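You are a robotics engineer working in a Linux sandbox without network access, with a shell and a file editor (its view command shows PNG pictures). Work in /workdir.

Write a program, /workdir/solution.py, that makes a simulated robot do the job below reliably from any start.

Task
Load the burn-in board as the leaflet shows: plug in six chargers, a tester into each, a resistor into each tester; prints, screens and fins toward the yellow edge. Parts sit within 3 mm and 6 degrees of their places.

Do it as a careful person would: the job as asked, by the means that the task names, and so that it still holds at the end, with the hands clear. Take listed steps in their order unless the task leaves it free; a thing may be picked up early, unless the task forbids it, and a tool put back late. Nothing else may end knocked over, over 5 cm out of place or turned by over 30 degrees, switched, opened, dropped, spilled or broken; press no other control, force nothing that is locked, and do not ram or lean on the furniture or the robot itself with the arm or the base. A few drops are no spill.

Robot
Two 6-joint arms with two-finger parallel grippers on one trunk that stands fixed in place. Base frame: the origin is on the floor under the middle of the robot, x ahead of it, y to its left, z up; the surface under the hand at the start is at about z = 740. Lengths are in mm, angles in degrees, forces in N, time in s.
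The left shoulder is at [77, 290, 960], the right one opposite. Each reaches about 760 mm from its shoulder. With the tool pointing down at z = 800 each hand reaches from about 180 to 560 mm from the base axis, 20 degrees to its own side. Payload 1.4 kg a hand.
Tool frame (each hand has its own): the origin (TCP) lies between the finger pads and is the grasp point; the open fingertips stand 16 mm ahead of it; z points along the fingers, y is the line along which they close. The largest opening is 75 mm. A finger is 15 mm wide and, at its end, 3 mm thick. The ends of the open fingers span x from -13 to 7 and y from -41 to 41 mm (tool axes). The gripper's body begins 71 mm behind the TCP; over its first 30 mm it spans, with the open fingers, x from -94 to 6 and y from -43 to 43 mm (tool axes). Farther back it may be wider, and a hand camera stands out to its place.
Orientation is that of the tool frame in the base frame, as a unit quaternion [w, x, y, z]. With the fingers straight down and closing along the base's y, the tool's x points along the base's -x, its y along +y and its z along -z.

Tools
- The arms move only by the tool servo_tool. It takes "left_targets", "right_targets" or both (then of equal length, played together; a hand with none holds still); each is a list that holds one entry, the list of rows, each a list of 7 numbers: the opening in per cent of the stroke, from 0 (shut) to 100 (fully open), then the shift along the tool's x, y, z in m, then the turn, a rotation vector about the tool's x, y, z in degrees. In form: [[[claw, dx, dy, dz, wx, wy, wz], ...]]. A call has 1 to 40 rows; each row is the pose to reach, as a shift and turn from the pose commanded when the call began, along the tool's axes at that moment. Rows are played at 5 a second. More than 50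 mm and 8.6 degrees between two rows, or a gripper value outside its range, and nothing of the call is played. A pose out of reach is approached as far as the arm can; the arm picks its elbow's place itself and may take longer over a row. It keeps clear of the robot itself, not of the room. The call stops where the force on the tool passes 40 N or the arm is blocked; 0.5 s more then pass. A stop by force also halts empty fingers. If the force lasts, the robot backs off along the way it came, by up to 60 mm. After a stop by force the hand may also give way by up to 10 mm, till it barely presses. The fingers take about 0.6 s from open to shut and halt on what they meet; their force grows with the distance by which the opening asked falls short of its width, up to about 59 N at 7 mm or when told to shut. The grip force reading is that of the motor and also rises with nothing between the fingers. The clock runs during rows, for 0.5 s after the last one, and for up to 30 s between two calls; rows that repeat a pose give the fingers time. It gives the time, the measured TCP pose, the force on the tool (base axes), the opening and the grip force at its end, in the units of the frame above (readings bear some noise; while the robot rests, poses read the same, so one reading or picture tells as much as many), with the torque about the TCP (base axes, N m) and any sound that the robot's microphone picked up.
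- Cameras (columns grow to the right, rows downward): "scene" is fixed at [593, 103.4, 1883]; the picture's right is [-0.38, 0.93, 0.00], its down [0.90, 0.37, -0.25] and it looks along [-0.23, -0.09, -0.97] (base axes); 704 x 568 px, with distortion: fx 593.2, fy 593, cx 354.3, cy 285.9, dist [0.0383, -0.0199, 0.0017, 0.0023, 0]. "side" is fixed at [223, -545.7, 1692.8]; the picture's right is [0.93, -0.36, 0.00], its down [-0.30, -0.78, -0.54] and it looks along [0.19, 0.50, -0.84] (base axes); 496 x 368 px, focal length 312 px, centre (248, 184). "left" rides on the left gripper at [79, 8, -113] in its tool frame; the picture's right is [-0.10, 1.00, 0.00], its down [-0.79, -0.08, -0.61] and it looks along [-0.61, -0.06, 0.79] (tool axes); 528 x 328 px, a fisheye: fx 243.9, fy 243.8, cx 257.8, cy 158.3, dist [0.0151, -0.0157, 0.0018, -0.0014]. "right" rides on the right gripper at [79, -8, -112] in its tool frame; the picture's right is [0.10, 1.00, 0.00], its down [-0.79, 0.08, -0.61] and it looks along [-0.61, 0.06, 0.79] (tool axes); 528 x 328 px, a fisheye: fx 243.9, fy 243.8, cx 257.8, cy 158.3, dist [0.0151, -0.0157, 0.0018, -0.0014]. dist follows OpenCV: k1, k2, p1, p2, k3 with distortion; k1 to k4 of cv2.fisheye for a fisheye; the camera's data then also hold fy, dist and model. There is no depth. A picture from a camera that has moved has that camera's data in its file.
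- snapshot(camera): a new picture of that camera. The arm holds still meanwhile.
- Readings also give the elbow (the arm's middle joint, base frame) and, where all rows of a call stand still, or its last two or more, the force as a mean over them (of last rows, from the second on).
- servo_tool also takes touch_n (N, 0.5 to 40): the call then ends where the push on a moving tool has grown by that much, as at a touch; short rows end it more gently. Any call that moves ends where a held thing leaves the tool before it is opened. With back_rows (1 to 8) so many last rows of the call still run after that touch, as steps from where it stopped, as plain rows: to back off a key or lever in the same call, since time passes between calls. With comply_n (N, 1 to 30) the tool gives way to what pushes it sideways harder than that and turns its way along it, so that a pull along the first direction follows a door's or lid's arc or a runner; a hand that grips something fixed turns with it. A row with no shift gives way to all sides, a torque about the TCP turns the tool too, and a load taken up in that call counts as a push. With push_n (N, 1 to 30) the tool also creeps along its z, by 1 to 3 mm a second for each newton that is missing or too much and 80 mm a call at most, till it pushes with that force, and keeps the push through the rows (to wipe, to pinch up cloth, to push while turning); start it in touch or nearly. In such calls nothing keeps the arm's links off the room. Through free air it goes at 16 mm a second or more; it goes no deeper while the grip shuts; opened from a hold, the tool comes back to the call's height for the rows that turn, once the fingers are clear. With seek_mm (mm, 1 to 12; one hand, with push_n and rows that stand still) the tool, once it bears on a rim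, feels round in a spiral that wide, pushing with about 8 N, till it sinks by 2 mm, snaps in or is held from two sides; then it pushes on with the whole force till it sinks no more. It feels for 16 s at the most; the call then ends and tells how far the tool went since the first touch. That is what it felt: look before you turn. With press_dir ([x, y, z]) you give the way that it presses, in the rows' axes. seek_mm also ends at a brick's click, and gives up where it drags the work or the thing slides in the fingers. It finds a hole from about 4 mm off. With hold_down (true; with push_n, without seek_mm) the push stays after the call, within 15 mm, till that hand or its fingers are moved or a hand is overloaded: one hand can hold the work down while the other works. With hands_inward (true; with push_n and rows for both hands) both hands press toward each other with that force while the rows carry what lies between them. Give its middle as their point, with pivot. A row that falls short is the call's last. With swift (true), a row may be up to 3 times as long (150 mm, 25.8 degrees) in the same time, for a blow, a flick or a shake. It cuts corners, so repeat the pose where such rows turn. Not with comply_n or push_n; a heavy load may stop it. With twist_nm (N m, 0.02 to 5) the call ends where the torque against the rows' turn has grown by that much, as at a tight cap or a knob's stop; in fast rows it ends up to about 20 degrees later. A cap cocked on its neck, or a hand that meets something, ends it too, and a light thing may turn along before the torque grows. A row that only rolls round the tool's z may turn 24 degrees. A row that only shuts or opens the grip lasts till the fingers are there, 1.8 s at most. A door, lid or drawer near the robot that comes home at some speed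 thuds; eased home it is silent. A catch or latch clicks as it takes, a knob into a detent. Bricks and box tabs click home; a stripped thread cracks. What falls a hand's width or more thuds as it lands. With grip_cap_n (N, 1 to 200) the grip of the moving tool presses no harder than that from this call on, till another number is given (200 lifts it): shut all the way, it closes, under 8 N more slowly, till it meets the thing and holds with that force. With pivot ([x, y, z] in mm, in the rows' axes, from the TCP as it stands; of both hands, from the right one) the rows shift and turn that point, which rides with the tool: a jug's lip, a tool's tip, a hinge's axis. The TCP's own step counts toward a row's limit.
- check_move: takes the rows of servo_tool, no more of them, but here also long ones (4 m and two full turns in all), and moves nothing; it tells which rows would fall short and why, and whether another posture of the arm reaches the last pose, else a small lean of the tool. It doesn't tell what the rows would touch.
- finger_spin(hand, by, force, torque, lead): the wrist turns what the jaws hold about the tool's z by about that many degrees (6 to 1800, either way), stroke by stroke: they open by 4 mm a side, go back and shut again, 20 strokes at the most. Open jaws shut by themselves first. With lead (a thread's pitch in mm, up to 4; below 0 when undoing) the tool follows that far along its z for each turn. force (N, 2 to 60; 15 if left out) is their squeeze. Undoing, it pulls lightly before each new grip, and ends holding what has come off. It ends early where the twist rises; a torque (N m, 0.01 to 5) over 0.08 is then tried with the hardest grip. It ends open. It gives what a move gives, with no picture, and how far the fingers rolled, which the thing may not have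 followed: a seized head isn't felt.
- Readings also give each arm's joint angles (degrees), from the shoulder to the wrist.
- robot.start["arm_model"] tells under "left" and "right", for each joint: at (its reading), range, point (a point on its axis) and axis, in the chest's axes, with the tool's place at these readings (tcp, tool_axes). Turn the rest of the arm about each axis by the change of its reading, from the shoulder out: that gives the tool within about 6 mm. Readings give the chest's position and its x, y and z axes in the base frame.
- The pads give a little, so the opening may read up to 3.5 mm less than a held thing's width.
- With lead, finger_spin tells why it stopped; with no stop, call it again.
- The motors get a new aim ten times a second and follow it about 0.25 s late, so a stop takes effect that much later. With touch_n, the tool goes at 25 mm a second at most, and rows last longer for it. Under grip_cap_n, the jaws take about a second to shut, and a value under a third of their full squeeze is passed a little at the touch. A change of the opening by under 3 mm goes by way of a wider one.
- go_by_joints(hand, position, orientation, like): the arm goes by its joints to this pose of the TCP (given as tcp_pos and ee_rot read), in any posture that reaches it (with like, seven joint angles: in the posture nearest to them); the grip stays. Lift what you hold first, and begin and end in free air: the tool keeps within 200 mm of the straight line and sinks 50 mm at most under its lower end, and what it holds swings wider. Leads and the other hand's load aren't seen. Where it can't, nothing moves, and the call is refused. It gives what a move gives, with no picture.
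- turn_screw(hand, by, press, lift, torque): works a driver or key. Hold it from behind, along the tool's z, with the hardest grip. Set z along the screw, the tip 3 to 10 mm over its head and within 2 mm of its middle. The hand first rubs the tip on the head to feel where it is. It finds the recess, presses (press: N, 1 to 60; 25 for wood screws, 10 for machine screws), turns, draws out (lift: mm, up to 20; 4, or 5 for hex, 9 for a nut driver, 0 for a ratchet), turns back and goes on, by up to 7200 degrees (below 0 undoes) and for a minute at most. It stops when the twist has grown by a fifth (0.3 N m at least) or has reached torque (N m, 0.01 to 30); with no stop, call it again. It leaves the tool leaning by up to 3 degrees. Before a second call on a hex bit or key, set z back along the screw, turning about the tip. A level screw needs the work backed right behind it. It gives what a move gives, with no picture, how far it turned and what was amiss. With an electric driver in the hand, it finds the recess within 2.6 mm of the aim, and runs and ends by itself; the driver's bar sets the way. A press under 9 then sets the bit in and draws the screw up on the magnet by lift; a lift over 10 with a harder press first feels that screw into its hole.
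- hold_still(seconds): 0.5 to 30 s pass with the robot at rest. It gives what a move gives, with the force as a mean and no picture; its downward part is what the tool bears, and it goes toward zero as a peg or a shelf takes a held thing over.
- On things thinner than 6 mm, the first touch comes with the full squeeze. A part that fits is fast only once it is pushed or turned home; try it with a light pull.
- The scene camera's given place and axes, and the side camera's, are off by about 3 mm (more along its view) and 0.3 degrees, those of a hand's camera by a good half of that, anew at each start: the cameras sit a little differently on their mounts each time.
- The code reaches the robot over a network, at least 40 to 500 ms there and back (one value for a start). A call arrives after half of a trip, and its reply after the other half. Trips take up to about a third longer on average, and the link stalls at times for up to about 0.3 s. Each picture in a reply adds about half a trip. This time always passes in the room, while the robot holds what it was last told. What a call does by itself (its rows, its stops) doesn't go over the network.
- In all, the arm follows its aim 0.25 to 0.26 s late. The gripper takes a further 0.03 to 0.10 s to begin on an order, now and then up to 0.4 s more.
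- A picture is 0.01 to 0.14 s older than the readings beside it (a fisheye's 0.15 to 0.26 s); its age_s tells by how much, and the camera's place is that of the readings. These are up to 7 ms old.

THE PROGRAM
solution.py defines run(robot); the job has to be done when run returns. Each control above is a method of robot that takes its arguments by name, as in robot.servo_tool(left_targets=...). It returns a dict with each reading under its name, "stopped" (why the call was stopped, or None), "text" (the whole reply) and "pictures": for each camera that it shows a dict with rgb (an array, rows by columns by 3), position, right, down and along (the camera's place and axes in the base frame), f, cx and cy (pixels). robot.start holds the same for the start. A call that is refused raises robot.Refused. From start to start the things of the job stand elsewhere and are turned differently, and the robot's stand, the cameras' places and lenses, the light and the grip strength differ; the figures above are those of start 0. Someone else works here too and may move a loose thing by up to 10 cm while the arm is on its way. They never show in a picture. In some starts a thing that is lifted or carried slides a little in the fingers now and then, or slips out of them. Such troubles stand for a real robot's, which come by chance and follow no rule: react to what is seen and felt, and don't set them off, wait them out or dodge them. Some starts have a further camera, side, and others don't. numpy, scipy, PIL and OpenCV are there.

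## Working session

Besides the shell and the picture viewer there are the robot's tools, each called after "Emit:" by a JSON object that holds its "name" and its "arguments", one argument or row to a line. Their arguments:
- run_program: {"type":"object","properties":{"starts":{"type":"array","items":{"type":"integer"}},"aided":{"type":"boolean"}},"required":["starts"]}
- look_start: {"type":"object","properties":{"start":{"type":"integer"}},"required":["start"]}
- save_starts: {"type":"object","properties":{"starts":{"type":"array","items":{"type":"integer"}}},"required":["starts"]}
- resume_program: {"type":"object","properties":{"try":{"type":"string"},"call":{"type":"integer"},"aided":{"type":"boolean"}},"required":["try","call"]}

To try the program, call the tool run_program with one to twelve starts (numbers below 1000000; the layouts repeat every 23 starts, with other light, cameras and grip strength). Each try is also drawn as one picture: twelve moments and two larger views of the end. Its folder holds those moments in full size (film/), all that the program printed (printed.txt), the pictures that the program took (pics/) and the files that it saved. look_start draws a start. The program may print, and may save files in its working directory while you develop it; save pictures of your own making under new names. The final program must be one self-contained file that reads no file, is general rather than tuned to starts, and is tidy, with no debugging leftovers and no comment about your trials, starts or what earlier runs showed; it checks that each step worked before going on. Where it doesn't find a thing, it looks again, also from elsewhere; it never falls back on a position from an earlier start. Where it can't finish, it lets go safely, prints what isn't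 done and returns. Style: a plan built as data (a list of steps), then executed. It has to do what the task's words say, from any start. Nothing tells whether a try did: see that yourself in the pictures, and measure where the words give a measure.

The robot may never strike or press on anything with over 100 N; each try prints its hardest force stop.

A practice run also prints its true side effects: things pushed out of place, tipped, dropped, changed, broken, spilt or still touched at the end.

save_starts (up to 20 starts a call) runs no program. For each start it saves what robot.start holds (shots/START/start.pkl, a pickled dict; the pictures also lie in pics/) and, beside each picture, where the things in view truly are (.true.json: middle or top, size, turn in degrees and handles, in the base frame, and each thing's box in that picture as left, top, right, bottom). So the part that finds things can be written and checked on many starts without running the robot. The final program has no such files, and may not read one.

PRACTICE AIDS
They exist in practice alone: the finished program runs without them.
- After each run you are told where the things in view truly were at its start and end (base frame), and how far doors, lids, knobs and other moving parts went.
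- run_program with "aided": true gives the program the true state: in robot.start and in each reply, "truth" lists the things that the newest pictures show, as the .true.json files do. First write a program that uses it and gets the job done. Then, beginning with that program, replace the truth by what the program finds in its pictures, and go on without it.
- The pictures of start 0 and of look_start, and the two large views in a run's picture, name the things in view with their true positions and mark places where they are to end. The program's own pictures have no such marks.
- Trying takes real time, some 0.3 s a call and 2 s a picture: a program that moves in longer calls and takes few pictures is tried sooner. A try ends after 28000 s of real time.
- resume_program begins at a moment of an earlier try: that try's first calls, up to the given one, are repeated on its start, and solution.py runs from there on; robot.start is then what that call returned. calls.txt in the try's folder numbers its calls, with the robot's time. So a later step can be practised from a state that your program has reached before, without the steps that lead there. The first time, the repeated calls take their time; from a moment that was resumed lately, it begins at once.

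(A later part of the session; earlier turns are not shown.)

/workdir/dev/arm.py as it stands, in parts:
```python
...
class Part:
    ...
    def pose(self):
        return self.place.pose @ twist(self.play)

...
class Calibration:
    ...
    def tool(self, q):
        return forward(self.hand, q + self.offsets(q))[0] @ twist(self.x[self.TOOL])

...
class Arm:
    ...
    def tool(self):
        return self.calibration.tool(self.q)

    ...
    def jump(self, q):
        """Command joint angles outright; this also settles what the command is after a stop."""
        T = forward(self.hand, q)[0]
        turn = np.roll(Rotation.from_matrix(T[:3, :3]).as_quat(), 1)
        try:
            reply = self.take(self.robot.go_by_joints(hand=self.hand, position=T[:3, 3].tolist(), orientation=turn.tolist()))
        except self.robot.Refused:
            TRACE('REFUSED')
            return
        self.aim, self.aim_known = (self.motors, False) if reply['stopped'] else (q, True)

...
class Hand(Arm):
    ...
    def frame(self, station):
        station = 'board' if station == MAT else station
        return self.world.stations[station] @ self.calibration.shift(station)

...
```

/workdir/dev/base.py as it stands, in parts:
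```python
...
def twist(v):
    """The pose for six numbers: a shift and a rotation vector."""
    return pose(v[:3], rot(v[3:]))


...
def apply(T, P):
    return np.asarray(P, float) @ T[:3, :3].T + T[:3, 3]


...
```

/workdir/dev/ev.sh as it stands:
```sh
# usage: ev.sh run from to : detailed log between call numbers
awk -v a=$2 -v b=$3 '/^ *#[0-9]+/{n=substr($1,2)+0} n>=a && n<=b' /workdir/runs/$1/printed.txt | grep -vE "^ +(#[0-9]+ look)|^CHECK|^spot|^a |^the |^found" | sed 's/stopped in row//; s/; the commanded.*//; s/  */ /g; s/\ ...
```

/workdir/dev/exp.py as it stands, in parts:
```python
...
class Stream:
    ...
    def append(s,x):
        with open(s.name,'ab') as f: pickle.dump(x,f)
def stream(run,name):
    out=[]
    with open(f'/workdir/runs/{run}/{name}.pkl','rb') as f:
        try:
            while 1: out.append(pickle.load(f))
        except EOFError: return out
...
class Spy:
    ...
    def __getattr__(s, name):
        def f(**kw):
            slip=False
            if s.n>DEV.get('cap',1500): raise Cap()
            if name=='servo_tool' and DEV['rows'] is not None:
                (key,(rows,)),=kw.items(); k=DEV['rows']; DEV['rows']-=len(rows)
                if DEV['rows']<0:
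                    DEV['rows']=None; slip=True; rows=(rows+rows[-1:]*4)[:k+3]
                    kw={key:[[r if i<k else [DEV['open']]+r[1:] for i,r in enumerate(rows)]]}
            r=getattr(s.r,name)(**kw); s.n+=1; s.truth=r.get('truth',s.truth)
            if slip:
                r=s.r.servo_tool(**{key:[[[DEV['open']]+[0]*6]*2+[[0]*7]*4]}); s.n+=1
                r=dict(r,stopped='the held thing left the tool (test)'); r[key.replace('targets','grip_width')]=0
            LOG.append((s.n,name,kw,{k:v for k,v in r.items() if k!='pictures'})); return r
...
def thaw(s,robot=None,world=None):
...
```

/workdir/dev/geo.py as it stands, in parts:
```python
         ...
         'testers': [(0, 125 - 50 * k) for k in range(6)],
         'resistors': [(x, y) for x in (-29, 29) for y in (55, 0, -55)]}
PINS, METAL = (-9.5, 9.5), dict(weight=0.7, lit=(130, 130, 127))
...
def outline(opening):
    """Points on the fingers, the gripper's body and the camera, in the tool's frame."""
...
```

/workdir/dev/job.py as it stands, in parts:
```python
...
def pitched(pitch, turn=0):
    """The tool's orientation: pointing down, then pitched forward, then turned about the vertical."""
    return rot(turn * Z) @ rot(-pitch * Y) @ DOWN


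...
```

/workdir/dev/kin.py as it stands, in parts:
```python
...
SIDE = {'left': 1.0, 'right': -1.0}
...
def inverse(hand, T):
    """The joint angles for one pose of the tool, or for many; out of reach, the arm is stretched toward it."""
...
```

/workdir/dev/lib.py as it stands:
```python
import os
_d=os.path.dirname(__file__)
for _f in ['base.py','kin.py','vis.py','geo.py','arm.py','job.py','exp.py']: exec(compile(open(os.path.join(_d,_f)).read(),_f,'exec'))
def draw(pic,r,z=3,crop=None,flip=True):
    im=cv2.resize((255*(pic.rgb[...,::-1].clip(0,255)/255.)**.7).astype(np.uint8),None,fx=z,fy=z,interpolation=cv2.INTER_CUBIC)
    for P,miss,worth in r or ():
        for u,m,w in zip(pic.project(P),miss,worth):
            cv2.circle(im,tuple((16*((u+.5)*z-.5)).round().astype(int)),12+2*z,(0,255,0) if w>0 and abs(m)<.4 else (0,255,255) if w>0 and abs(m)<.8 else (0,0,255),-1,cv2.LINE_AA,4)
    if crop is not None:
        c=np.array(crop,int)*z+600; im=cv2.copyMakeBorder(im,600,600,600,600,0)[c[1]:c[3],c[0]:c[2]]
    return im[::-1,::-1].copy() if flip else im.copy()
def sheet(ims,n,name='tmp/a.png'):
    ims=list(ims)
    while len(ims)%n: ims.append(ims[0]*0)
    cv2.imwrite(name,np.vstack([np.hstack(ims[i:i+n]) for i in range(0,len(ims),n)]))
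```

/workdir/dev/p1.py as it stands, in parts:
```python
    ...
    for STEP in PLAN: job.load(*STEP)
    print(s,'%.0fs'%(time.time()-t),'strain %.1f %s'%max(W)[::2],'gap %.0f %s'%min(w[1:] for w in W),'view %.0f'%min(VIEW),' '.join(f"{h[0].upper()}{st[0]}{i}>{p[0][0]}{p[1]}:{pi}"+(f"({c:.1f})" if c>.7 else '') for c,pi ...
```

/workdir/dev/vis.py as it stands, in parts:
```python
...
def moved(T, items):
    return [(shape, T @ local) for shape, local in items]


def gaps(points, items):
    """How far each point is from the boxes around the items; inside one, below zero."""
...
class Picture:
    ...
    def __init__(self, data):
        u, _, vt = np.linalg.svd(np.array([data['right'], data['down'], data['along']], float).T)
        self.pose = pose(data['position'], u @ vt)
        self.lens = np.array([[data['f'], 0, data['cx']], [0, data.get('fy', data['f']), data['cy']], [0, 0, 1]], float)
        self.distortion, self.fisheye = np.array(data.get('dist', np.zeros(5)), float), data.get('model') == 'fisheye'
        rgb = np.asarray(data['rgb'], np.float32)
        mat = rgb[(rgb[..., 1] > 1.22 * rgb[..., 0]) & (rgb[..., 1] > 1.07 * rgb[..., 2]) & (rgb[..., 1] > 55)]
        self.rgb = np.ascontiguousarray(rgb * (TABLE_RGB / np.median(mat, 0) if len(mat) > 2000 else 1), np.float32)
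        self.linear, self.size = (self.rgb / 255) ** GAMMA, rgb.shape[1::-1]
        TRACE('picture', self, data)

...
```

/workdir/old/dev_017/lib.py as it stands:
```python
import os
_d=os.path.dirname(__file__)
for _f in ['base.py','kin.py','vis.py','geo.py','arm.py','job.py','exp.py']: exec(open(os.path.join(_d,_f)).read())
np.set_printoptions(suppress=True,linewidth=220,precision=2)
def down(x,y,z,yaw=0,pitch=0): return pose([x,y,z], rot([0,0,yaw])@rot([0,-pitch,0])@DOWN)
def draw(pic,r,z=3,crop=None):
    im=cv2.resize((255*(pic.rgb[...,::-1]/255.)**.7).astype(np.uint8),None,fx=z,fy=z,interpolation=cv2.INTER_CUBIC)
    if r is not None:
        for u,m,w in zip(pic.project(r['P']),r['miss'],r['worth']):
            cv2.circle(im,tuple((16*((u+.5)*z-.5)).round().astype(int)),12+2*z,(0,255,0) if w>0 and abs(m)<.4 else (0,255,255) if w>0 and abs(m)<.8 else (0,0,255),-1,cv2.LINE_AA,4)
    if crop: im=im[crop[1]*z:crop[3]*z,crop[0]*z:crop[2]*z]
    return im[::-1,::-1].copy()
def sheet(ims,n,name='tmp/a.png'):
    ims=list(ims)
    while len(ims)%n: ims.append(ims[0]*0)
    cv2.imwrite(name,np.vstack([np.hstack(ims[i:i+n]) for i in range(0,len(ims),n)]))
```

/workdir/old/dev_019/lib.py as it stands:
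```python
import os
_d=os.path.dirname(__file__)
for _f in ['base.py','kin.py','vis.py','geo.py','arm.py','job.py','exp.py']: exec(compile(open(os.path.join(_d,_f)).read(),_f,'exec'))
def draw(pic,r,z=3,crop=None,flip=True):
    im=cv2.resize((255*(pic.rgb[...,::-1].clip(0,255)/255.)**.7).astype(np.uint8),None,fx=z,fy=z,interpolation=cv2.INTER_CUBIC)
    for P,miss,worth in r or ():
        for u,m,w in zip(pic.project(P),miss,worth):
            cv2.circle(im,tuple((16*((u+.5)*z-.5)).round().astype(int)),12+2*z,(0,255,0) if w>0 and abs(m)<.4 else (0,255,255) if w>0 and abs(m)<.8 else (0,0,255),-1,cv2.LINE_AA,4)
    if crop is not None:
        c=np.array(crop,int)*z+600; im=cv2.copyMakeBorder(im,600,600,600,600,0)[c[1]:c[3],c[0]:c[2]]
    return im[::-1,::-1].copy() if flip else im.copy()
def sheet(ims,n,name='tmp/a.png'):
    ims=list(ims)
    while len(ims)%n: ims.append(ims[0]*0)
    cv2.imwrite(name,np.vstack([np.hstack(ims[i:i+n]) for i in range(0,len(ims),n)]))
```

Emit:
{"name": "run_program", "arguments": {
  "starts": [208,209,210,211,212,213],
  "aided": true
}}

```text
start 208: the program ran to its end; ended at 1221 s after 672 calls; force stops 1, the hardest at 40 N; side effects: none; picture: runs/023_start208/film.png
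truly, at the start (base frame, mm): new charger middle [365.0, 359.0, 780.0], turned -51.0 degrees; usb tester middle [483.0, 20.0, 771.0], turned -98.0 degrees; load resistor middle [467.0, -324.0, 771.0], turned -119.0 degrees; new charger middle [408.0, 306.0, 780.0], turned -51.0 degrees; usb tester middle [476.0, -29.0, 771.0], turned -98.0 degrees; load resistor middle [440.0, -372.0, 771.0], turned -119.0 degrees; new charger middle [450.0, 253.0, 780.0], turned -51.0 degrees; usb tester middle [469.0, -79.0, 771.0], turned -98.0 degrees; load resistor middle [413.0, -420.0, 771.0], turned -119.0 degrees; new charger middle [413.0, 398.0, 780.0], turned -51.0 degrees; usb tester middle [462.0, -128.0, 771.0], turned -98.0 degrees; load resistor middle [518.0, -353.0, 771.0], turned -119.0 degrees; new charger middle [456.0, 345.0, 780.0], turned -51.0 degrees; usb tester middle [455.0, -178.0, 771.0], turned -98.0 degrees; load resistor middle [491.0, -401.0, 771.0], turned -119.0 degrees; new charger middle [498.0, 292.0, 780.0], turned -51.0 degrees
truly, at the end (base frame, mm): new charger middle [590.0, -205.0, 793.0], turned -90.0 degrees; usb tester middle [483.0, 20.0, 771.0], turned -98.0 degrees; load resistor middle [467.0, -324.0, 771.0], turned -119.0 degrees; new charger middle [590.0, -135.0, 793.0], turned -90.0 degrees; usb tester middle [476.0, -30.0, 771.0], turned -98.0 degrees; load resistor middle [440.0, -372.0, 771.0], turned -119.0 degrees; new charger middle [590.0, -65.0, 793.0], turned -90.0 degrees; usb tester middle [459.0, -182.0, 774.0], turned -102.0 degrees; load resistor middle [413.0, -420.0, 771.0], turned -119.0 degrees; new charger middle [590.0, 5.0, 793.0], turned -90.0 degrees; usb tester middle [454.0, -221.0, 775.0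], turned -102.0 degrees; load resistor middle [518.0, -353.0, 771.0], turned -119.0 degrees; new charger middle [590.0, 75.0, 793.0], turned -90.0 degrees; usb tester middle [448.0, -263.0, 767.0], turned -172.0 degrees; load resistor middle [491.0, -401.0, 771.0], turned -119.0 degrees; new charger middle [590.0, 145.0, 793.0], turned -90.0 degrees

start 209: the program ran to its end; ended at 1066 s after 625 calls; force stops 1, the hardest at 40 N; side effects: none; picture: runs/023_start209/film.png
truly, at the start (base frame, mm): new charger middle [488.0, 324.0, 780.0], turned -105.0 degrees; usb tester middle [481.0, 20.0, 771.0], turned -88.0 degrees; load resistor middle [621.0, -356.0, 771.0], turned -67.0 degrees; new charger middle [470.0, 259.0, 780.0], turned -105.0 degrees; usb tester middle [482.0, -30.0, 771.0], turned -88.0 degrees; load resistor middle [642.0, -406.0, 771.0], turned -67.0 degrees; new charger middle [452.0, 193.0, 780.0], turned -105.0 degrees; usb tester middle [484.0, -80.0, 771.0], turned -88.0 degrees; load resistor middle [664.0, -457.0, 771.0], turned -67.0 degrees; new charger middle [548.0, 308.0, 780.0], turned -105.0 degrees; usb tester middle [486.0, -130.0, 771.0], turned -88.0 degrees; load resistor middle [674.0, -333.0, 771.0], turned -67.0 degrees; new charger middle [529.0, 242.0, 780.0], turned -105.0 degrees; usb tester middle [487.0, -180.0, 771.0], turned -88.0 degrees; load resistor middle [696.0, -384.0, 771.0], turned -67.0 degrees; new charger middle [511.0, 177.0, 780.0], turned -105.0 degrees
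truly, at the end (base frame, mm): new charger middle [590.0, -205.0, 793.0], turned -90.0 degrees; usb tester middle [481.0, 20.0, 771.0], turned -88.0 degrees; load resistor middle [621.0, -356.0, 771.0], turned -67.0 degrees; new charger middle [590.0, -135.0, 793.0], turned -90.0 degrees; usb tester middle [482.0, -30.0, 771.0], turned -88.0 degrees; load resistor middle [642.0, -406.0, 771.0], turned -67.0 degrees; new charger middle [590.0, -65.0, 793.0], turned -90.0 degrees; usb tester middle [484.0, -80.0, 771.0], turned -88.0 degrees; load resistor middle [664.0, -457.0, 771.0], turned -67.0 degrees; new charger middle [590.0, 5.0, 793.0], turned -90.0 degrees; usb tester middle [486.0, -130.0, 771.0], turned -88.0 degrees; load resistor middle [674.0, -333.0, 771.0], turned -67.0 degrees; new charger middle [590.0, 75.0, 793.0], turned -90.0 degrees; usb tester middle [487.0, -180.0, 771.0], turned -88.0 degrees; load resistor middle [696.0, -384.0, 771.0], turned -67.0 degrees; new charger middle [590.0, 145.0, 793.0], turned -90.0 degrees

start 210: the program ran to its end; ended at 1150 s after 652 calls; force stops 0; side effects: none; picture: runs/023_start210/film.png
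truly, at the start (base frame, mm): new charger middle [422.0, 371.0, 780.0], turned -88.0 degrees; usb tester middle [459.0, 78.0, 771.0], turned -82.0 degrees; load resistor middle [637.0, -309.0, 771.0], turned -105.0 degrees; new charger middle [424.0, 303.0, 780.0], turned -88.0 degrees; usb tester middle [466.0, 28.0, 771.0], turned -82.0 degrees; load resistor middle [623.0, -362.0, 771.0], turned -105.0 degrees; new charger middle [426.0, 235.0, 780.0], turned -88.0 degrees; usb tester middle [473.0, -21.0, 771.0], turned -82.0 degrees; load resistor middle [609.0, -416.0, 771.0], turned -105.0 degrees; new charger middle [484.0, 373.0, 780.0], turned -88.0 degrees; usb tester middle [480.0, -71.0, 771.0], turned -82.0 degrees; load resistor middle [693.0, -324.0, 771.0], turned -105.0 degrees; new charger middle [486.0, 305.0, 780.0], turned -88.0 degrees; usb tester middle [487.0, -120.0, 771.0], turned -82.0 degrees; load resistor middle [679.0, -377.0, 771.0], turned -105.0 degrees; new charger middle [488.0, 237.0, 780.0], turned -88.0 degrees
truly, at the end (base frame, mm): new charger middle [590.0, -205.0, 793.0], turned -90.0 degrees; usb tester middle [459.0, 78.0, 771.0], turned -82.0 degrees; load resistor middle [637.0, -309.0, 771.0], turned -105.0 degrees; new charger middle [590.0, -135.0, 793.0], turned -90.0 degrees; usb tester middle [466.0, 28.0, 771.0], turned -82.0 degrees; load resistor middle [623.0, -362.0, 771.0], turned -105.0 degrees; new charger middle [590.0, -65.0, 793.0], turned -90.0 degrees; usb tester middle [473.0, -21.0, 771.0], turned -82.0 degrees; load resistor middle [609.0, -416.0, 771.0], turned -105.0 degrees; new charger middle [590.0, 75.0, 793.0], turned -90.0 degrees; usb tester middle [480.0, -71.0, 771.0], turned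 -82.0 degrees; load resistor middle [693.0, -324.0, 771.0], turned -105.0 degrees; new charger middle [590.0, 5.0, 793.0], turned -90.0 degrees; usb tester middle [487.0, -120.0, 771.0], turned -82.0 degrees; load resistor middle [679.0, -377.0, 771.0], turned -105.0 degrees; new charger middle [590.0, 145.0, 793.0], turned -90.0 degrees

start 211: the program ran to its end; ended at 1240 s after 801 calls; force stops 1, the hardest at 40 N; side effects: burn charger4 is still touched; picture: runs/023_start211/film.png
truly, at the start (base frame, mm): new charger middle [615.0, 374.0, 780.0], turned -127.0 degrees; usb tester middle [475.0, 86.0, 771.0], turned -96.0 degrees; load resistor middle [401.0, -313.0, 771.0], turned -95.0 degrees; new charger middle [574.0, 320.0, 780.0], turned -127.0 degrees; usb tester middle [469.0, 36.0, 771.0], turned -96.0 degrees; load resistor middle [396.0, -368.0, 771.0], turned -95.0 degrees; new charger middle [534.0, 265.0, 780.0], turned -127.0 degrees; usb tester middle [464.0, -14.0, 771.0], turned -96.0 degrees; load resistor middle [390.0, -423.0, 771.0], turned -95.0 degrees; new charger middle [665.0, 337.0, 780.0], turned -127.0 degrees; usb tester middle [458.0, -63.0, 771.0], turned -96.0 degrees; load resistor middle [458.0, -319.0, 771.0], turned -95.0 degrees; new charger middle [624.0, 282.0, 780.0], turned -127.0 degrees; usb tester middle [453.0, -113.0, 771.0], turned -96.0 degrees; load resistor middle [453.0, -373.0, 771.0], turned -95.0 degrees; new charger middle [583.0, 228.0, 780.0], turned -127.0 degrees
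truly, at the end (base frame, mm): new charger middle [590.0, -255.0, 793.0], turned -90.0 degrees; usb tester middle [475.0, 86.0, 771.0], turned -96.0 degrees; load resistor middle [401.0, -313.0, 771.0], turned -95.0 degrees; new charger middle [590.0, -185.0, 793.0], turned -90.0 degrees; usb tester middle [469.0, 36.0, 771.0], turned -96.0 degrees; load resistor middle [396.0, -368.0, 771.0], turned -95.0 degrees; new charger middle [590.0, -115.0, 793.0], turned -90.0 degrees; usb tester middle [464.0, -14.0, 771.0], turned -96.0 degrees; load resistor middle [390.0, -423.0, 771.0], turned -95.0 degrees; new charger middle [590.0, -45.0, 793.0], turned -90.0 degrees; usb tester middle [458.0, -63.0, 771.0], turned -96.0 degrees; load resistor middle [458.0, -319.0, 771.0], turned -95.0 degrees; new charger middle [572.0, 319.0, 829.0], turned -127.0 degrees; usb tester middle [453.0, -113.0, 771.0], turned -96.0 degrees; load resistor middle [453.0, -373.0, 771.0], turned -95.0 degrees; new charger middle [584.0, 229.0, 780.0], turned -130.0 degrees

start 212: the program ran to its end; ended at 1239 s after 682 calls; force stops 1, the hardest at 40 N; side effects: none; picture: runs/023_start212/film.png
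truly, at the start (base frame, mm): new charger middle [458.0, 341.0, 780.0], turned -101.0 degrees; usb tester middle [478.0, 51.0, 771.0], turned -99.0 degrees; load resistor middle [532.0, -350.0, 771.0], turned -57.0 degrees; new charger middle [445.0, 275.0, 780.0], turned -101.0 degrees; usb tester middle [470.0, 2.0, 771.0], turned -99.0 degrees; load resistor middle [561.0, -397.0, 771.0], turned -57.0 degrees; new charger middle [433.0, 208.0, 780.0], turned -101.0 degrees; usb tester middle [462.0, -47.0, 771.0], turned -99.0 degrees; load resistor middle [591.0, -443.0, 771.0], turned -57.0 degrees; new charger middle [519.0, 330.0, 780.0], turned -101.0 degrees; usb tester middle [454.0, -97.0, 771.0], turned -99.0 degrees; load resistor middle [581.0, -319.0, 771.0], turned -57.0 degrees; new charger middle [506.0, 263.0, 780.0], turned -101.0 degrees; usb tester middle [446.0, -146.0, 771.0], turned -99.0 degrees; load resistor middle [610.0, -366.0, 771.0], turned -57.0 degrees; new charger middle [494.0, 196.0, 780.0], turned -101.0 degrees
truly, at the end (base frame, mm): new charger middle [590.0, -205.0, 793.0], turned -90.0 degrees; usb tester middle [519.0, 84.0, 747.0], turned 31.0 degrees; load resistor middle [532.0, -350.0, 771.0], turned -57.0 degrees; new charger middle [590.0, -135.0, 793.0], turned -90.0 degrees; usb tester middle [470.0, 1.0, 771.0], turned -99.0 degrees; load resistor middle [561.0, -397.0, 771.0], turned -57.0 degrees; new charger middle [590.0, -65.0, 793.0], turned -90.0 degrees; usb tester middle [462.0, -47.0, 771.0], turned -99.0 degrees; load resistor middle [591.0, -443.0, 771.0], turned -57.0 degrees; new charger middle [590.0, 75.0, 793.0], turned -90.0 degrees; usb tester middle [454.0, -97.0, 771.0], turned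 -99.0 degrees; load resistor middle [581.0, -319.0, 771.0], turned -57.0 degrees; new charger middle [590.0, 145.0, 793.0], turned -90.0 degrees; usb tester middle [446.0, -146.0, 771.0], turned -99.0 degrees; load resistor middle [610.0, -366.0, 771.0], turned -57.0 degrees; new charger middle [590.0, 5.0, 793.0], turned -90.0 degrees

start 213: the program ran to its end; ended at 1249 s after 750 calls; force stops 1, the hardest at 40 N; side effects: none; picture: runs/023_start213/film.png
truly, at the start (base frame, mm): new charger middle [530.0, 395.0, 780.0], turned -61.0 degrees; usb tester middle [460.0, 60.0, 771.0], turned -80.0 degrees; load resistor middle [396.0, -258.0, 771.0], turned -97.0 degrees; new charger middle [563.0, 336.0, 780.0], turned -61.0 degrees; usb tester middle [468.0, 11.0, 771.0], turned -80.0 degrees; load resistor middle [389.0, -312.0, 771.0], turned -97.0 degrees; new charger middle [596.0, 276.0, 780.0], turned -61.0 degrees; usb tester middle [477.0, -39.0, 771.0], turned -80.0 degrees; load resistor middle [381.0, -367.0, 771.0], turned -97.0 degrees; new charger middle [584.0, 425.0, 780.0], turned -61.0 degrees; usb tester middle [486.0, -88.0, 771.0], turned -80.0 degrees; load resistor middle [453.0, -265.0, 771.0], turned -97.0 degrees; new charger middle [617.0, 366.0, 780.0], turned -61.0 degrees; usb tester middle [494.0, -137.0, 771.0], turned -80.0 degrees; load resistor middle [446.0, -320.0, 771.0], turned -97.0 degrees; new charger middle [650.0, 307.0, 780.0], turned -61.0 degrees
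truly, at the end (base frame, mm): new charger middle [590.0, -205.0, 793.0], turned -90.0 degrees; usb tester middle [460.0, 60.0, 771.0], turned -80.0 degrees; load resistor middle [396.0, -258.0, 771.0], turned -97.0 degrees; new charger middle [590.0, -135.0, 793.0], turned -90.0 degrees; usb tester middle [468.0, 10.0, 771.0], turned -80.0 degrees; load resistor middle [389.0, -312.0, 771.0], turned -97.0 degrees; new charger middle [590.0, -65.0, 793.0], turned -90.0 degrees; usb tester middle [477.0, -39.0, 771.0], turned -80.0 degrees; load resistor middle [381.0, -367.0, 771.0], turned -97.0 degrees; new charger middle [590.0, 75.0, 793.0], turned -90.0 degrees; usb tester middle [486.0, -88.0, 771.0], turned -80.0 degrees; load resistor middle [453.0, -265.0, 771.0], turned -97.0 degrees; new charger middle [590.0, 5.0, 793.0], turned -90.0 degrees; usb tester middle [494.0, -137.0, 771.0], turned -80.0 degrees; load resistor middle [446.0, -320.0, 771.0], turned -97.0 degrees; new charger middle [590.0, 145.0, 793.0], turned -90.0 degrees
```

```bash
cd /workdir; python3 dev/su.py 900 $(ls runs | grep ^023)
```

```text
== 023_start208

#40 !charger DROP | #50 ?1841/0.83 F1 y-142 @371,374,778 | #50 2.86/0.69 l y>board0 | #155 STOPB | 
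#188 !charger DROP | #198 ?1801/0.79 B2 y119 @368,233,754 | #198 4.95/0.27 l y>H0 y-120 @320,-0,774 | #220 3.06/0.00 r y>F0 y-90 @354,-279,753 | #255 1.57/0.07 r y>board1 | #356 STOPF | 
#380 !charger DROP | #390 ?1423/0.94 F1 y54 @369,116,754 | #390 1.5/0.00 l y>board0 | #487 STOPB | 
#514 !charger DROP | #524 ?1507/0.90 F1 y-148 @244,307,754 | #524 1.5/0.00 l y>board0
== 023_start209

#38 !charger DROP | #49 ?588/0.89 F1 y92 @516,104,754 | #49 3.45/0.38 l y>F0 y150 @312,4,753 | #79 1.5/0.00 r y>board2 | 
#180 !charger DROP | #191 ?1734/0.82 F1 y166 @481,261,777 | #191 4.48/0.71 l y>F0 y-150 @312,-4,753 | #214 1.5/0.00 l y>chargers0 | 
#366 !charger DROP | #376 ?1742/0.61 B2 y-14 @375,217,756 | #376 6.0/0.00 l y>B0 y-90 @320,-9,753 | #380 !charger LOST | #388 ?1697/0.58 B1 y-37 @304,167,758 | #388 5.19/0.50 r y>H0 y59 @320,1,775 | #413 3.0/0.00 l y>F0 y120 @316,8,753 | #436 1.5/0.00 r y>board2 | 
#450 !charger DROP | #461 ?974/0.91 F1 y129 @311,12,755 | #461 2.5/0.00 r y>board2 | #520 STOPF
== 023_start210

#40 !charger DROP | #50 ?2032/0.81 F0 y-178 @430,373,778 | #50 4.65/0.74 l y>F0 y-90 @310,261,753 | 
#64 !charger DROP | #74 ?2132/0.84 F0 y-177 @431,365,778 | #74 7.84/0.99 l y>F0 y-90 @310,261,753 | #105 1.5/0.00 l y>board0 | 
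#233 !charger DROP | #243 ?2057/0.83 F1 y-177 @432,306,777 | #243 4.31/0.68 l y>F0 y-120 @306,262,753 | #265 2.5/0.00 l y>board0 | 
#420 !charger DROP | #430 ?2093/0.97 U0 y-179 @420,239,781 | 
#476 !charger DROP | #487 ?1368/0.77 F13 y99 @449,184,761 | #487 3.0/0.00 l y>F0 y-150 @302,266,753 | #511 1.5/0.00 l y>board0
== 023_start211

#40 !charger DROP | #51 ?528/0.23 586/0.33 473/0.31  | #56 ?0/0.01 0/0.19 0/0.01  | #61 ?0/0.15 1/0.37 9/0.12  | #66 ?0/0.01 0/0.04 0/0.01  | #73 ?955/0.19 907/0.21 896/0.34  | #78 ?1204/0.82 B1 y-146 @458,162,753 | #78 5.97/0.71 l y>H0 y90 @370,270,774 | #104 3.0/0.00 l y>F0 y-120 @366,262,753 | #132 1.5/0.00 l y>board0 | 
#287 !charger DROP | #298 ?1734/0.68 B1 y-59 @473,376,754 | #298 6.0/0.00 l y>B0 y-120 @366,262,753 | #327 4.5/0.00 l y>H0 y90 @370,270,774 | #350 3.0/0.00 l y>F0 y-120 @366,262,753 | #377 1.5/0.00 l y>chargers0 | #608 AGAIN | #637 STOPF | #701 !charger SLID | #799 !
== 023_start212

#40 !charger DROP | #51 ?1361/0.82 S1 y-162 @414,125,761 | #51 4.67/0.11 r x>H0 y-150 @325,-3,775 | #77 3.04/0.04 r y>F0 y-90 @353,-311,753 | #104 1.5/0.00 r y>board1 | 
#236 !charger DROP | #246 ?1165/0.82 F1 y-6 @345,238,755 | #246 3.0/0.00 l y>F0 y-120 @316,-8,753 | #268 1.5/0.00 l y>chargers0 | #330 AGAIN | 
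#429 !charger DROP | #441 ?1732/0.75 B1 y91 @370,-38,754 | #441 4.5/0.00 l y>H0 y-120 @320,0,774 | #452 !charger LOST | #460 ?1628/0.71 B1 y91 @370,-38,754 | #460 5.5/0.00 l y>H0 y-120 @320,-0,774 | #487 3.0/0.00 r y>F0 y-90 @356,-311,753 | #516 1.5/0.00 r y>board2 | #639 STOPF
== 023_start213

#40 !charger DROP | #51 ?1670/0.74 B1 y20 @445,202,754 | #51 6.0/0.00 l y>B0 y-120 @316,-8,753 | #76 4.5/0.00 r y>H0 y120 @325,-0,774 | #112 3.0/0.00 l y>F0 y-120 @366,262,753 | #141 1.5/0.00 l y>chargers0 | 
#287 !charger DROP | #298 ?1968/0.98 U0 y-149 @565,339,782 | 
#405 !charger DROP | #418 ?1456/0.78 B1 y128 @333,-48,754 | #418 4.5/0.00 l y>H0 y90 @370,270,774 | #445 3.0/0.00 l y>F0 y-120 @366,262,753 | #470 1.5/0.00 l y>chargers0 | #524 !charger LOST | #544 ?1954/0.98 U0 y-151 @531,400,783 | #544 1.5/0.00 l y>chargers0 | #558 !camera does not find the chargers | #614 STOPB | #695 STOPF
```

```bash
cd /workdir && e(){ sh dev/ev.sh "$@" | grep -vE "load |slid|loose" ; echo; }; e 023_start208 140 165; e 023_start208 255 365 | head -50; e 023_start208 478 495
```

```text
#151 hover [-0.1 0.6 4.6 -0.1 0.5 0.1] w 45.4 
#153 landed [0.4 0.1 -5.8 -0.4 1 0.1] w 45.4 
#154 press 16 [0.7 0.1 -14.2 -0.5 1 0.1] w 45.4 
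#155 press 25 [1.2 0.5 -13.9 -0.6 0.7 0.2] w 45.4 
STOP 8 (right hand): the arm was blocked
#157 press 28 [0.6 0.9 -15.2 -0.8 0.1 0.5] w 45.4 
STOP 8 (right hand): the arm was blocked
#160 press 31 [0.8 1.2 -19.9 -0.8 -0.5 0.5] w 45.4 
#163 seated [-0.2 0.1 0.7 -0.8 0.3 0.4] w 45.4 

regrasp 1.57 [0 0.07]
route 0.07 right z [0.91 0 -0.42] y [0 1 0] mat -> board 1 
#262 above [1.3 -1.9 -1.6 -1.2 1.4 0.1] w 59.1 
#265 down [-2 -2.1 1.9 -0.2 0.4 -0 ] w 59.1 
#270 shut [-0.2 -0.3 1.3 0 -1 0.7] w 45.4 
#280 hover [1 0.2 1.8 -0.1 0.4 0.2] w 45.4 
#285 hover [1.3 0.1 2.2 -0.1 -0 0.2] w 45.4 
#289 hover [0.1 -0.3 0.7 -0.4 0.6 0.2] w 45.4 
#291 landed [1.7 -0.3 -6.8 -0.2 -0.4 0 ] w 45.4 
#292 press 8 [1.9 -0.2 -8.2 0.1 -0.4 -0.2] w 45.4 
#294 seated [1.8 -0.1 12.5 -0.2 -0.3 -0.2] w 45.4 
play [0.14 0.11 0 -0.3 0.73 0.26] 49.8 
route 0.63 left z [0.78 0 -0.63] y [0 1 0] board 1 -> board 3 
#302 above [1.2 2.8 0.3 -0.3 0.1 0.3] w 59.1 
#305 down [-0 -0.1 1.2 -0.1 0.6 -0.3] w 59.1 
#307 shut [-0 -0.1 1 -0.2 0.6 -0 ] w 45.4 
#323 hover [0.2 0.2 0.9 0.6 -0.5 0.6] w 45.4 
#325 landed [0 0.2 -6.5 0.8 0 0.6] w 45.4 
#326 press 8 [0.8 1.2 -9 0.8 -0.2 0.8] w 45.4 
#328 seated [0.1 0.1 10 0.6 -0.1 0.6] w 45.4 
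play [0.22 -0.19 0 0.6 -0.37 -0.25] 47.6 
route 0.13 right z [0.67 0 -0.74] y [0 1 0] board 3 -> board 4 
#336 above [1.2 0.6 1.7 0.2 -0.4 -0.3] w 59.4 
#338 down [0.4 -0.6 0.6 -0.1 0.1 -0.4] w 59.4 
#340 shut [0.8 -0.1 0.4 -0.6 0.4 -0.4] w 45.4 
#350 hover [1.2 0 4.6 0.2 -0.2 -0.2] w 45.4 
#352 hover [0.1 -0.1 3.9 0.2 0.2 -0.1] w 45.4 
#354 landed [0.2 -0.1 -7 -0.1 0.8 -0.1] w 45.4 
#355 press 16 [0.8 -0.1 -15.4 -0 0.9 -0.2] w 45.4 
#356 press 25 [1.3 0.4 -16.3 0 0.6 -0.1] w 45.4 
STOP 7 (right hand): the force on the tool passed its limit at 40 N (the readings are from after the stop)
#358 press 28 [1 -0.6 -20.5 0.1 0.2 -0.2] w 45.4 
#361 seated [-0.5 0.1 0.2 0.1 0.8 0 ] w 45.4 
play [-0.05 0.04 -0 0.09 0.02 0.03] 37.4 snapped
STEP charger 3
route 0.34 left z [0.78 0 -0.63] y [0 1 0] chargers 2 -> board 3 

#484 hover [-0.1 0.6 2.5 0.2 0.8 0.1] w 45.6 
#486 landed [0.5 0.1 -5.9 0.3 0.8 0.4] w 45.6 
#487 press 16 [0.7 1.2 -12 0.6 0.5 1 ] w 45.6 
STOP 11 (left hand): the arm was blocked
#489 press 25 [0.5 0.6 -15.7 0.9 -0.8 1.2] w 45.6 
STOP 8 (left hand): the arm was blocked
#492 press 28 [0.2 0.9 -19.5 0.5 -1.6 1.3] w 45.6 
#495 seated [-0 0.3 0.2 0.3 -1.1 1.1] w 45.6 
```

View /workdir/runs/023_start208/film.png

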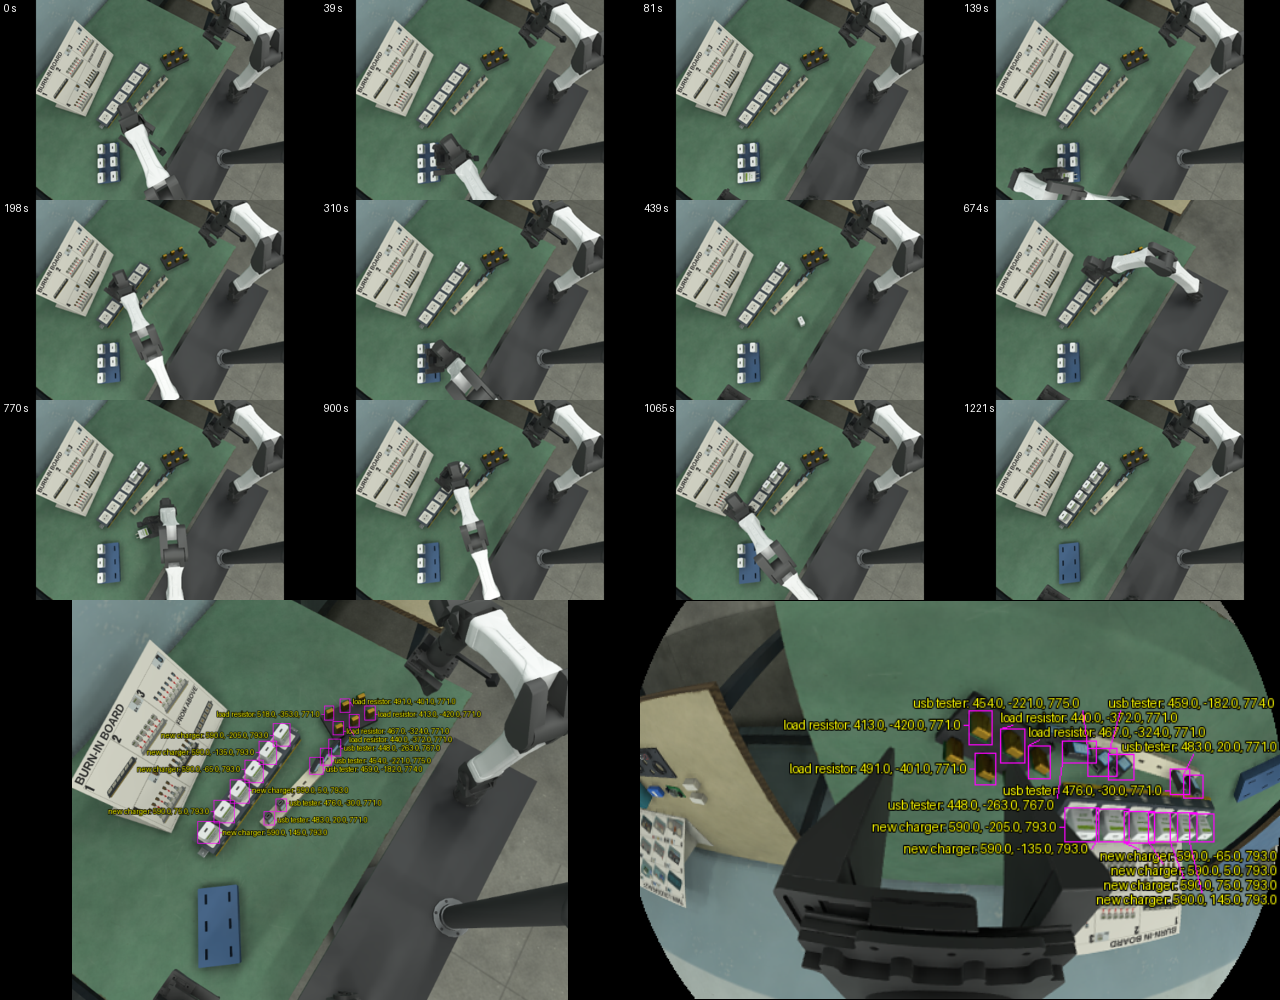

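```bash
cd /workdir && cat > dev/cl.py <<'E'
# cl.py run from to: nearest approach of the commanded outline to the things as they stood at the start
from lib import *
import sys,glob
run=sys.argv[1]; lo,hi=map(int,sys.argv[2:4]); lim=float(sys.argv[4]) if sys.argv[4:] else 8
L=stream(run,'looks'); last={}; cmd={}
for n,name,kw,r in stream(run,'log'):
    if name=='go_by_joints': cmd[kw['hand']]=pose(kw['position'],Rotation.from_quat(np.roll(kw['orientation'],-1)).as_matrix())
    if name!='servo_tool': continue
    h=list(kw)[0].split('_')[0]; rows=np.array(list(kw.values())[0][0]); Ts=[cmd[h]@twist(r_[1:]*np.repeat([1000,1],3)) for r_ in rows]; cmd[h]=Ts[-1]
    if not lo<=n<=hi: continue
    l=min((l for l in L if l['state']['d']['hand']==h),key=lambda l:abs(l['n']-n)); a=thaw(l['state'])
    items=[i for s in ('testers','resistors') for i in moved(a.frame(s),a.world.items(s))]; o=outline(60)
    G=[gaps(apply(a.calibration.tool(inverse(h,T)),o),items) for T in Ts]; k=int(np.argmin([g.min() for g in G]))
    if G[k].min()<lim:
        T=a.calibration.tool(inverse(h,Ts[k])); print(n,h,'row',k,len(rows),'gap %.0f'%G[k].min(),o[G[k].argmin()].round(),T[:3,3].round(),T[:3,2])
E
python3 dev/cl.py 023_start208 190 380; grep -E "look . testers" runs/023_start208/printed.txt | awk '{n=substr($1,2)+0} n>200 && n<420' | sed 's/\[[^]]*\]//' | cut -c1-90 | awk 'NR%4==0' | head -20;  python3 dev/cl.py 023_start212 30 680
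```

```text
290 right row 7 8 gap 6 [  8. -45. -96.] [581.  78. 755.] [ 0.86 -0.03 -0.52]
292 right row 4 11 gap 5 [  8. -45. -91.] [577.  76. 753.] [ 0.85 -0.04 -0.53]
356 right row 4 15 gap -7 [  8.  45. -70.] [ 509. -157.  688.] [ 0.28 -0.11 -0.95]
357 right row 5 16 gap -6 [  8.  45. -83.] [ 494. -162.  674.] [ 0.23 -0.13 -0.96]
  #205 look l testers w 1 share 0.50/672  [0.4 1.  1.  0.  0.  0.4 0. ]
  #212 look l testers w 1 share 0.27/1121  [0.9 0.  0.9 0.1 0.1 0.1 0.1]
  #220 look l testers w 1 share 0.27/1105  [1.  1.  1.  0.  0.  0.2 0.1]
  #259 look r testers w 1 share 0.15/546  [0.4 0.  0.  0.  0.1 0.1 0.2]
  #265 look r testers w 1 share 0.21/17  [0.  0.  0.  0.  0.3 0.  0.3]
  #390 look l testers w 0 share 0.17/861  [0.9 1.  0.  0.  0.  0.2 0.1]
  #394 look l testers w 0 share 0.60/755  [0.8 1.  0.9 0.  0.  0.  0. ]
137 right row 3 11 gap 7 [  8. -45. -91.] [556.  58. 755.] [ 0.85 -0.03 -0.53]
212 right row 4 15 gap -7 [  8.  56. -51.] [ 476. -230.  704.] [ 0.3  -0.06 -0.95]
213 right row 5 16 gap -6 [-11.  57. -61.] [ 458. -234.  689.] [ 0.25 -0.07 -0.96]
214 right row 5 17 gap -6 [-21.  45. -71.] [ 439. -237.  678.] [ 0.21 -0.08 -0.97]
407 right row 4 15 gap -6 [ -2.  58. -59.] [ 478. -167.  696.] [ 0.29 -0.1  -0.95]
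577 right row 2 12 gap 7 [  8.  45. -87.] [525. -90. 736.] [ 0.48 -0.09 -0.87]
578 right row 10 15 gap -6 [  8.  45. -87.] [508. -98. 720.] [ 0.43 -0.11 -0.9 ]
608 left row 3 15 gap -6 [  8. -45. -87.] [503.  53. 701.] [ 0.38  0.15 -0.91]
639 left row 2 12 gap 5 [  9. -34. -68.] [519.  97. 743.] [ 0.4   0.08 -0.91]
640 left row 10 15 gap -6 [  7. -47. -31.] [503. 104. 727.] [ 0.36  0.1  -0.93]
```

```bash
cd /workdir && ls runs/023_start208/pics | grep -E "scene.png" | tr '\n' ' '; ls runs/023_start208/film | tr '\n' ' '; python3 - <<'E'
import cv2,glob,numpy as np
fs=sorted(glob.glob('runs/023_start208/film/*'))[:12]
ims=[cv2.imread(f) for f in fs]; print(ims[0].shape)
h,w=ims[0].shape[:2]
ims=[cv2.resize(i[int(h*.2):int(h*.7),int(w*.28):int(w*.66)],(320,330)) for i in ims[3:11]]
cv2.imwrite('tmp/a.png',np.vstack([np.hstack(ims[:4]),np.hstack(ims[4:])]))
E
awk '{print}' runs/023_start208/calls.txt | sed -n '100p;130p;150p;165p;188p;205p' | cut -c1-60; sh dev/ev.sh 023_start208 50 190 | grep -E "route|STOP|TROU"
```

```text
000_scene.png 005_scene.png 006_scene.png 056_scene.png 225_scene.png 430_scene.png 569_scene.png 00_0s.png 01_39s.png 02_81s.png 03_139s.png 04_198s.png 05_310s.png 06_439s.png 07_674s.png 08_770s.png 09_900s.png 10_1065s.png 11_1221s.png (400, 640, 3)
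100 187.9 s servo_tool
130 234.5 s snapshot
150 263.0 s servo_tool
165 288.8 s servo_tool
188 328.5 s hold_still
205 384.8 s snapshot
route 0.69 left z [0.91 0 -0.42] y [0 1 0] mat -> board 0 
route 0.63 left z [0.67 0 -0.74] y [0 1 0] board 0 -> board 2 
route 0.30 right z [0.74 0 -0.67] y [0 1 0] board 2 -> board 5 
STOP 8 (right hand): the arm was blocked
STOP 8 (right hand): the arm was blocked
route 0.64 left z [0.78 0 -0.63] y [0 1 0] chargers 1 -> board 3 
STOP the held thing left the tool (test)
#188 TROUBLE the charger has slipped out left [364 229 920]
```

View /workdir/tmp/a.png

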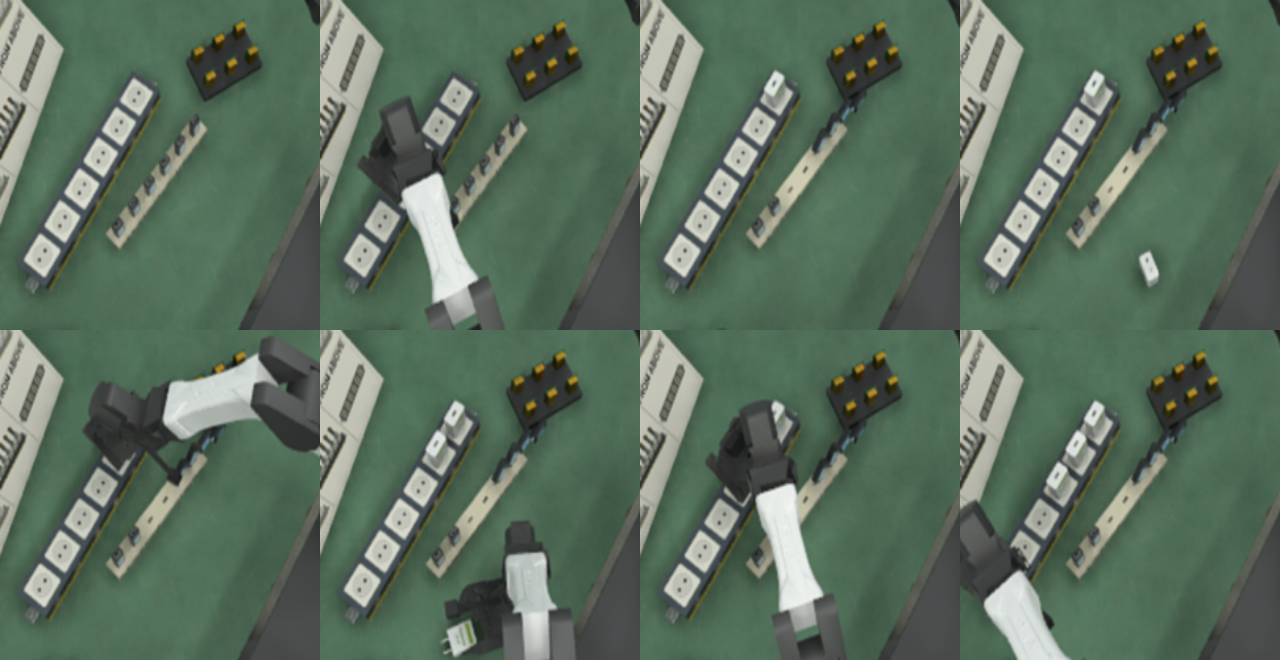

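```bash
cd /workdir && python3 dev/cl.py 023_start208 100 190 25; python3 - <<'E'
import sys; sys.path.insert(0,'dev')
from lib import *
for n,name,kw,r in stream('023_start208','log'):
    if 120<=n<=172 and name!='snapshot':
        h=kw.get('hand') or list(kw)[0].split('_')[0]; h=h if h in SIDE else 'right'
        T=pose(r[h+'_tcp_pos'],Rotation.from_quat(np.roll(r[h+'_ee_rot'],-1)).as_matrix())
        if name!='servo_tool' or len(list(kw.values())[0][0])>4: print(n,name[:5],h[0],T[:3,3].round(),T[:3,2],np.round(r[h+'_ft_force']),r.get('heard',''))
E
ls runs/023_start208/pics | grep png | awk -F_ '$1>135 && $1<205' | tr '\n' ' '
```

```text
129 right row 4 7 gap 20 [  89.  -20. -105.] [599.  15. 804.] [ 0.72 -0.01 -0.69]
152 right row 6 8 gap 14 [  89.   20. -105.] [ 585. -197.  785.] [ 0.62 -0.01 -0.78]
154 right row 0 12 gap 11 [  89.  -20. -105.] [ 571. -199.  772.] [ 0.58 -0.02 -0.82]
155 right row 5 15 gap -6 [  8.  59. -68.] [ 495. -215.  691.] [ 0.33 -0.06 -0.94]
156 right row 6 17 gap -6 [  8.  45. -79.] [ 478. -218.  679.] [ 0.28 -0.07 -0.96]
159 right row 4 17 gap -7 [  9. -25. -68.] [ 485. -216.  683.] [ 0.32 -0.07 -0.95]
162 right row 0 1 gap 22 [  91.   20. -108.] [ 610. -190.  813.] [ 0.73  0.01 -0.68]
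164 right row 0 4 gap 22 [  94.   20. -111.] [ 610. -191.  813.] [ 0.73  0.   -0.68]
120 servo l [586.  -1. 874.] [ 0.66 -0.04 -0.75] [ 1.  0. -5.] 
122 servo l [315. 452. 983.] [ 0.32 -0.01 -0.95] [-5. -4. -5.] 
123 go_by r [ 298. -448.  978.] [ 0.16  0.04 -0.99] [ 3. -2.  2.] 
124 servo r [532.  -6. 881.] [ 0.66 -0.05 -0.75] [-8. -8. -2.] 
126 servo r [606.  -5. 872.] [ 0.69 -0.03 -0.72] [-0.  1.  2.] 
129 servo r [599.  -4. 812.] [ 0.66 -0.05 -0.75] [1. 0. 3.] 
135 servo r [601.  -1. 842.] [ 0.65 -0.05 -0.76] [5. 2. 0.] 
139 servo r [ 498. -218.  865.] [ 0.6  -0.06 -0.8 ] [-2. -0. -4.] 
143 servo r [ 591. -212.  833.] [ 0.62 -0.03 -0.78] [-12.  -2.  -0.] 
145 servo r [ 592. -208.  817.] [ 0.62 -0.03 -0.78] [ 0. -1.  3.] 
152 servo r [ 594. -207.  808.] [ 0.63 -0.03 -0.78] [-2. -1.  8.] 
154 servo r [ 594. -207.  801.] [ 0.63 -0.03 -0.78] [-4. -2. -1.] 
155 servo r [ 594. -206.  800.] [ 0.63 -0.04 -0.77] [-8. -2.  2.] 
156 servo r [ 593. -207.  798.] [ 0.64 -0.04 -0.77] [1. 1. 2.] 
157 hold_ r [ 594. -207.  799.] [ 0.64 -0.04 -0.77] [-1. -1.  1.] 
158 go_by r [ 594. -208.  800.] [ 0.64 -0.04 -0.77] [-1. -1.  0.] 
159 servo r [ 592. -207.  793.] [ 0.64 -0.04 -0.76] [ 1.  0. -0.] snap
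160 hold_ r [ 593. -207.  794.] [ 0.65 -0.03 -0.76] [-0. -0.  0.] 
161 go_by r [ 594. -207.  795.] [ 0.65 -0.04 -0.76] [0. 1. 0.] 
165 servo r [ 594. -206.  838.] [ 0.65 -0.04 -0.76] [-1. -1. -4.] 
167 servo r [ 287. -443.  971.] [ 0.17  0.03 -0.98] [-5.  5. -4.] 
168 go_by l [317. 452. 985.] [ 0.32 -0.   -0.95] [-0. -0. -1.] 
169 servo l [354. 259. 888.] [ 0.56  0.39 -0.73] [0. 2. 4.] 
171 servo l [406. 304. 848.] [ 0.63  0.46 -0.62] [ 0. -2.  4.] 
136_left.png 138_left.png 142_left.png 145_left.png 150_right.png 152_right.png 153_right.png 156_right.png 160_right.png 167_right.png 168_right.png 169_right.png 171_right.png 179_right.png 181_right.png 192_right.png 195_right.png 200_left.png 202_left.png 
```

```bash
cd /workdir && python3 - <<'E'
import cv2,numpy as np
ns='142_left 145_left 150_right 152_right 156_right 167_right 169_right 171_right 195_right'.split()
ims=[]
for n in ns:
    i=cv2.resize(cv2.imread(f'runs/023_start208/pics/{n}.png')[::-1,::-1],(440,273)); cv2.putText(i,n,(3,14),0,.5,(255,255,255)); ims.append(i)
cv2.imwrite('tmp/a.png',np.vstack([np.hstack(ims[k:k+3]) for k in (0,3,6)]))
E
grep -E "look" runs/023_start208/printed.txt | awk '{n=substr($1,2)+0} n>112 && n<170 {printf "%s ", $1}'
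```

```text
#113 #115 #118 #121 #125 #128 #130 #134 #142 #144 #151 #153 #163 #166 
```

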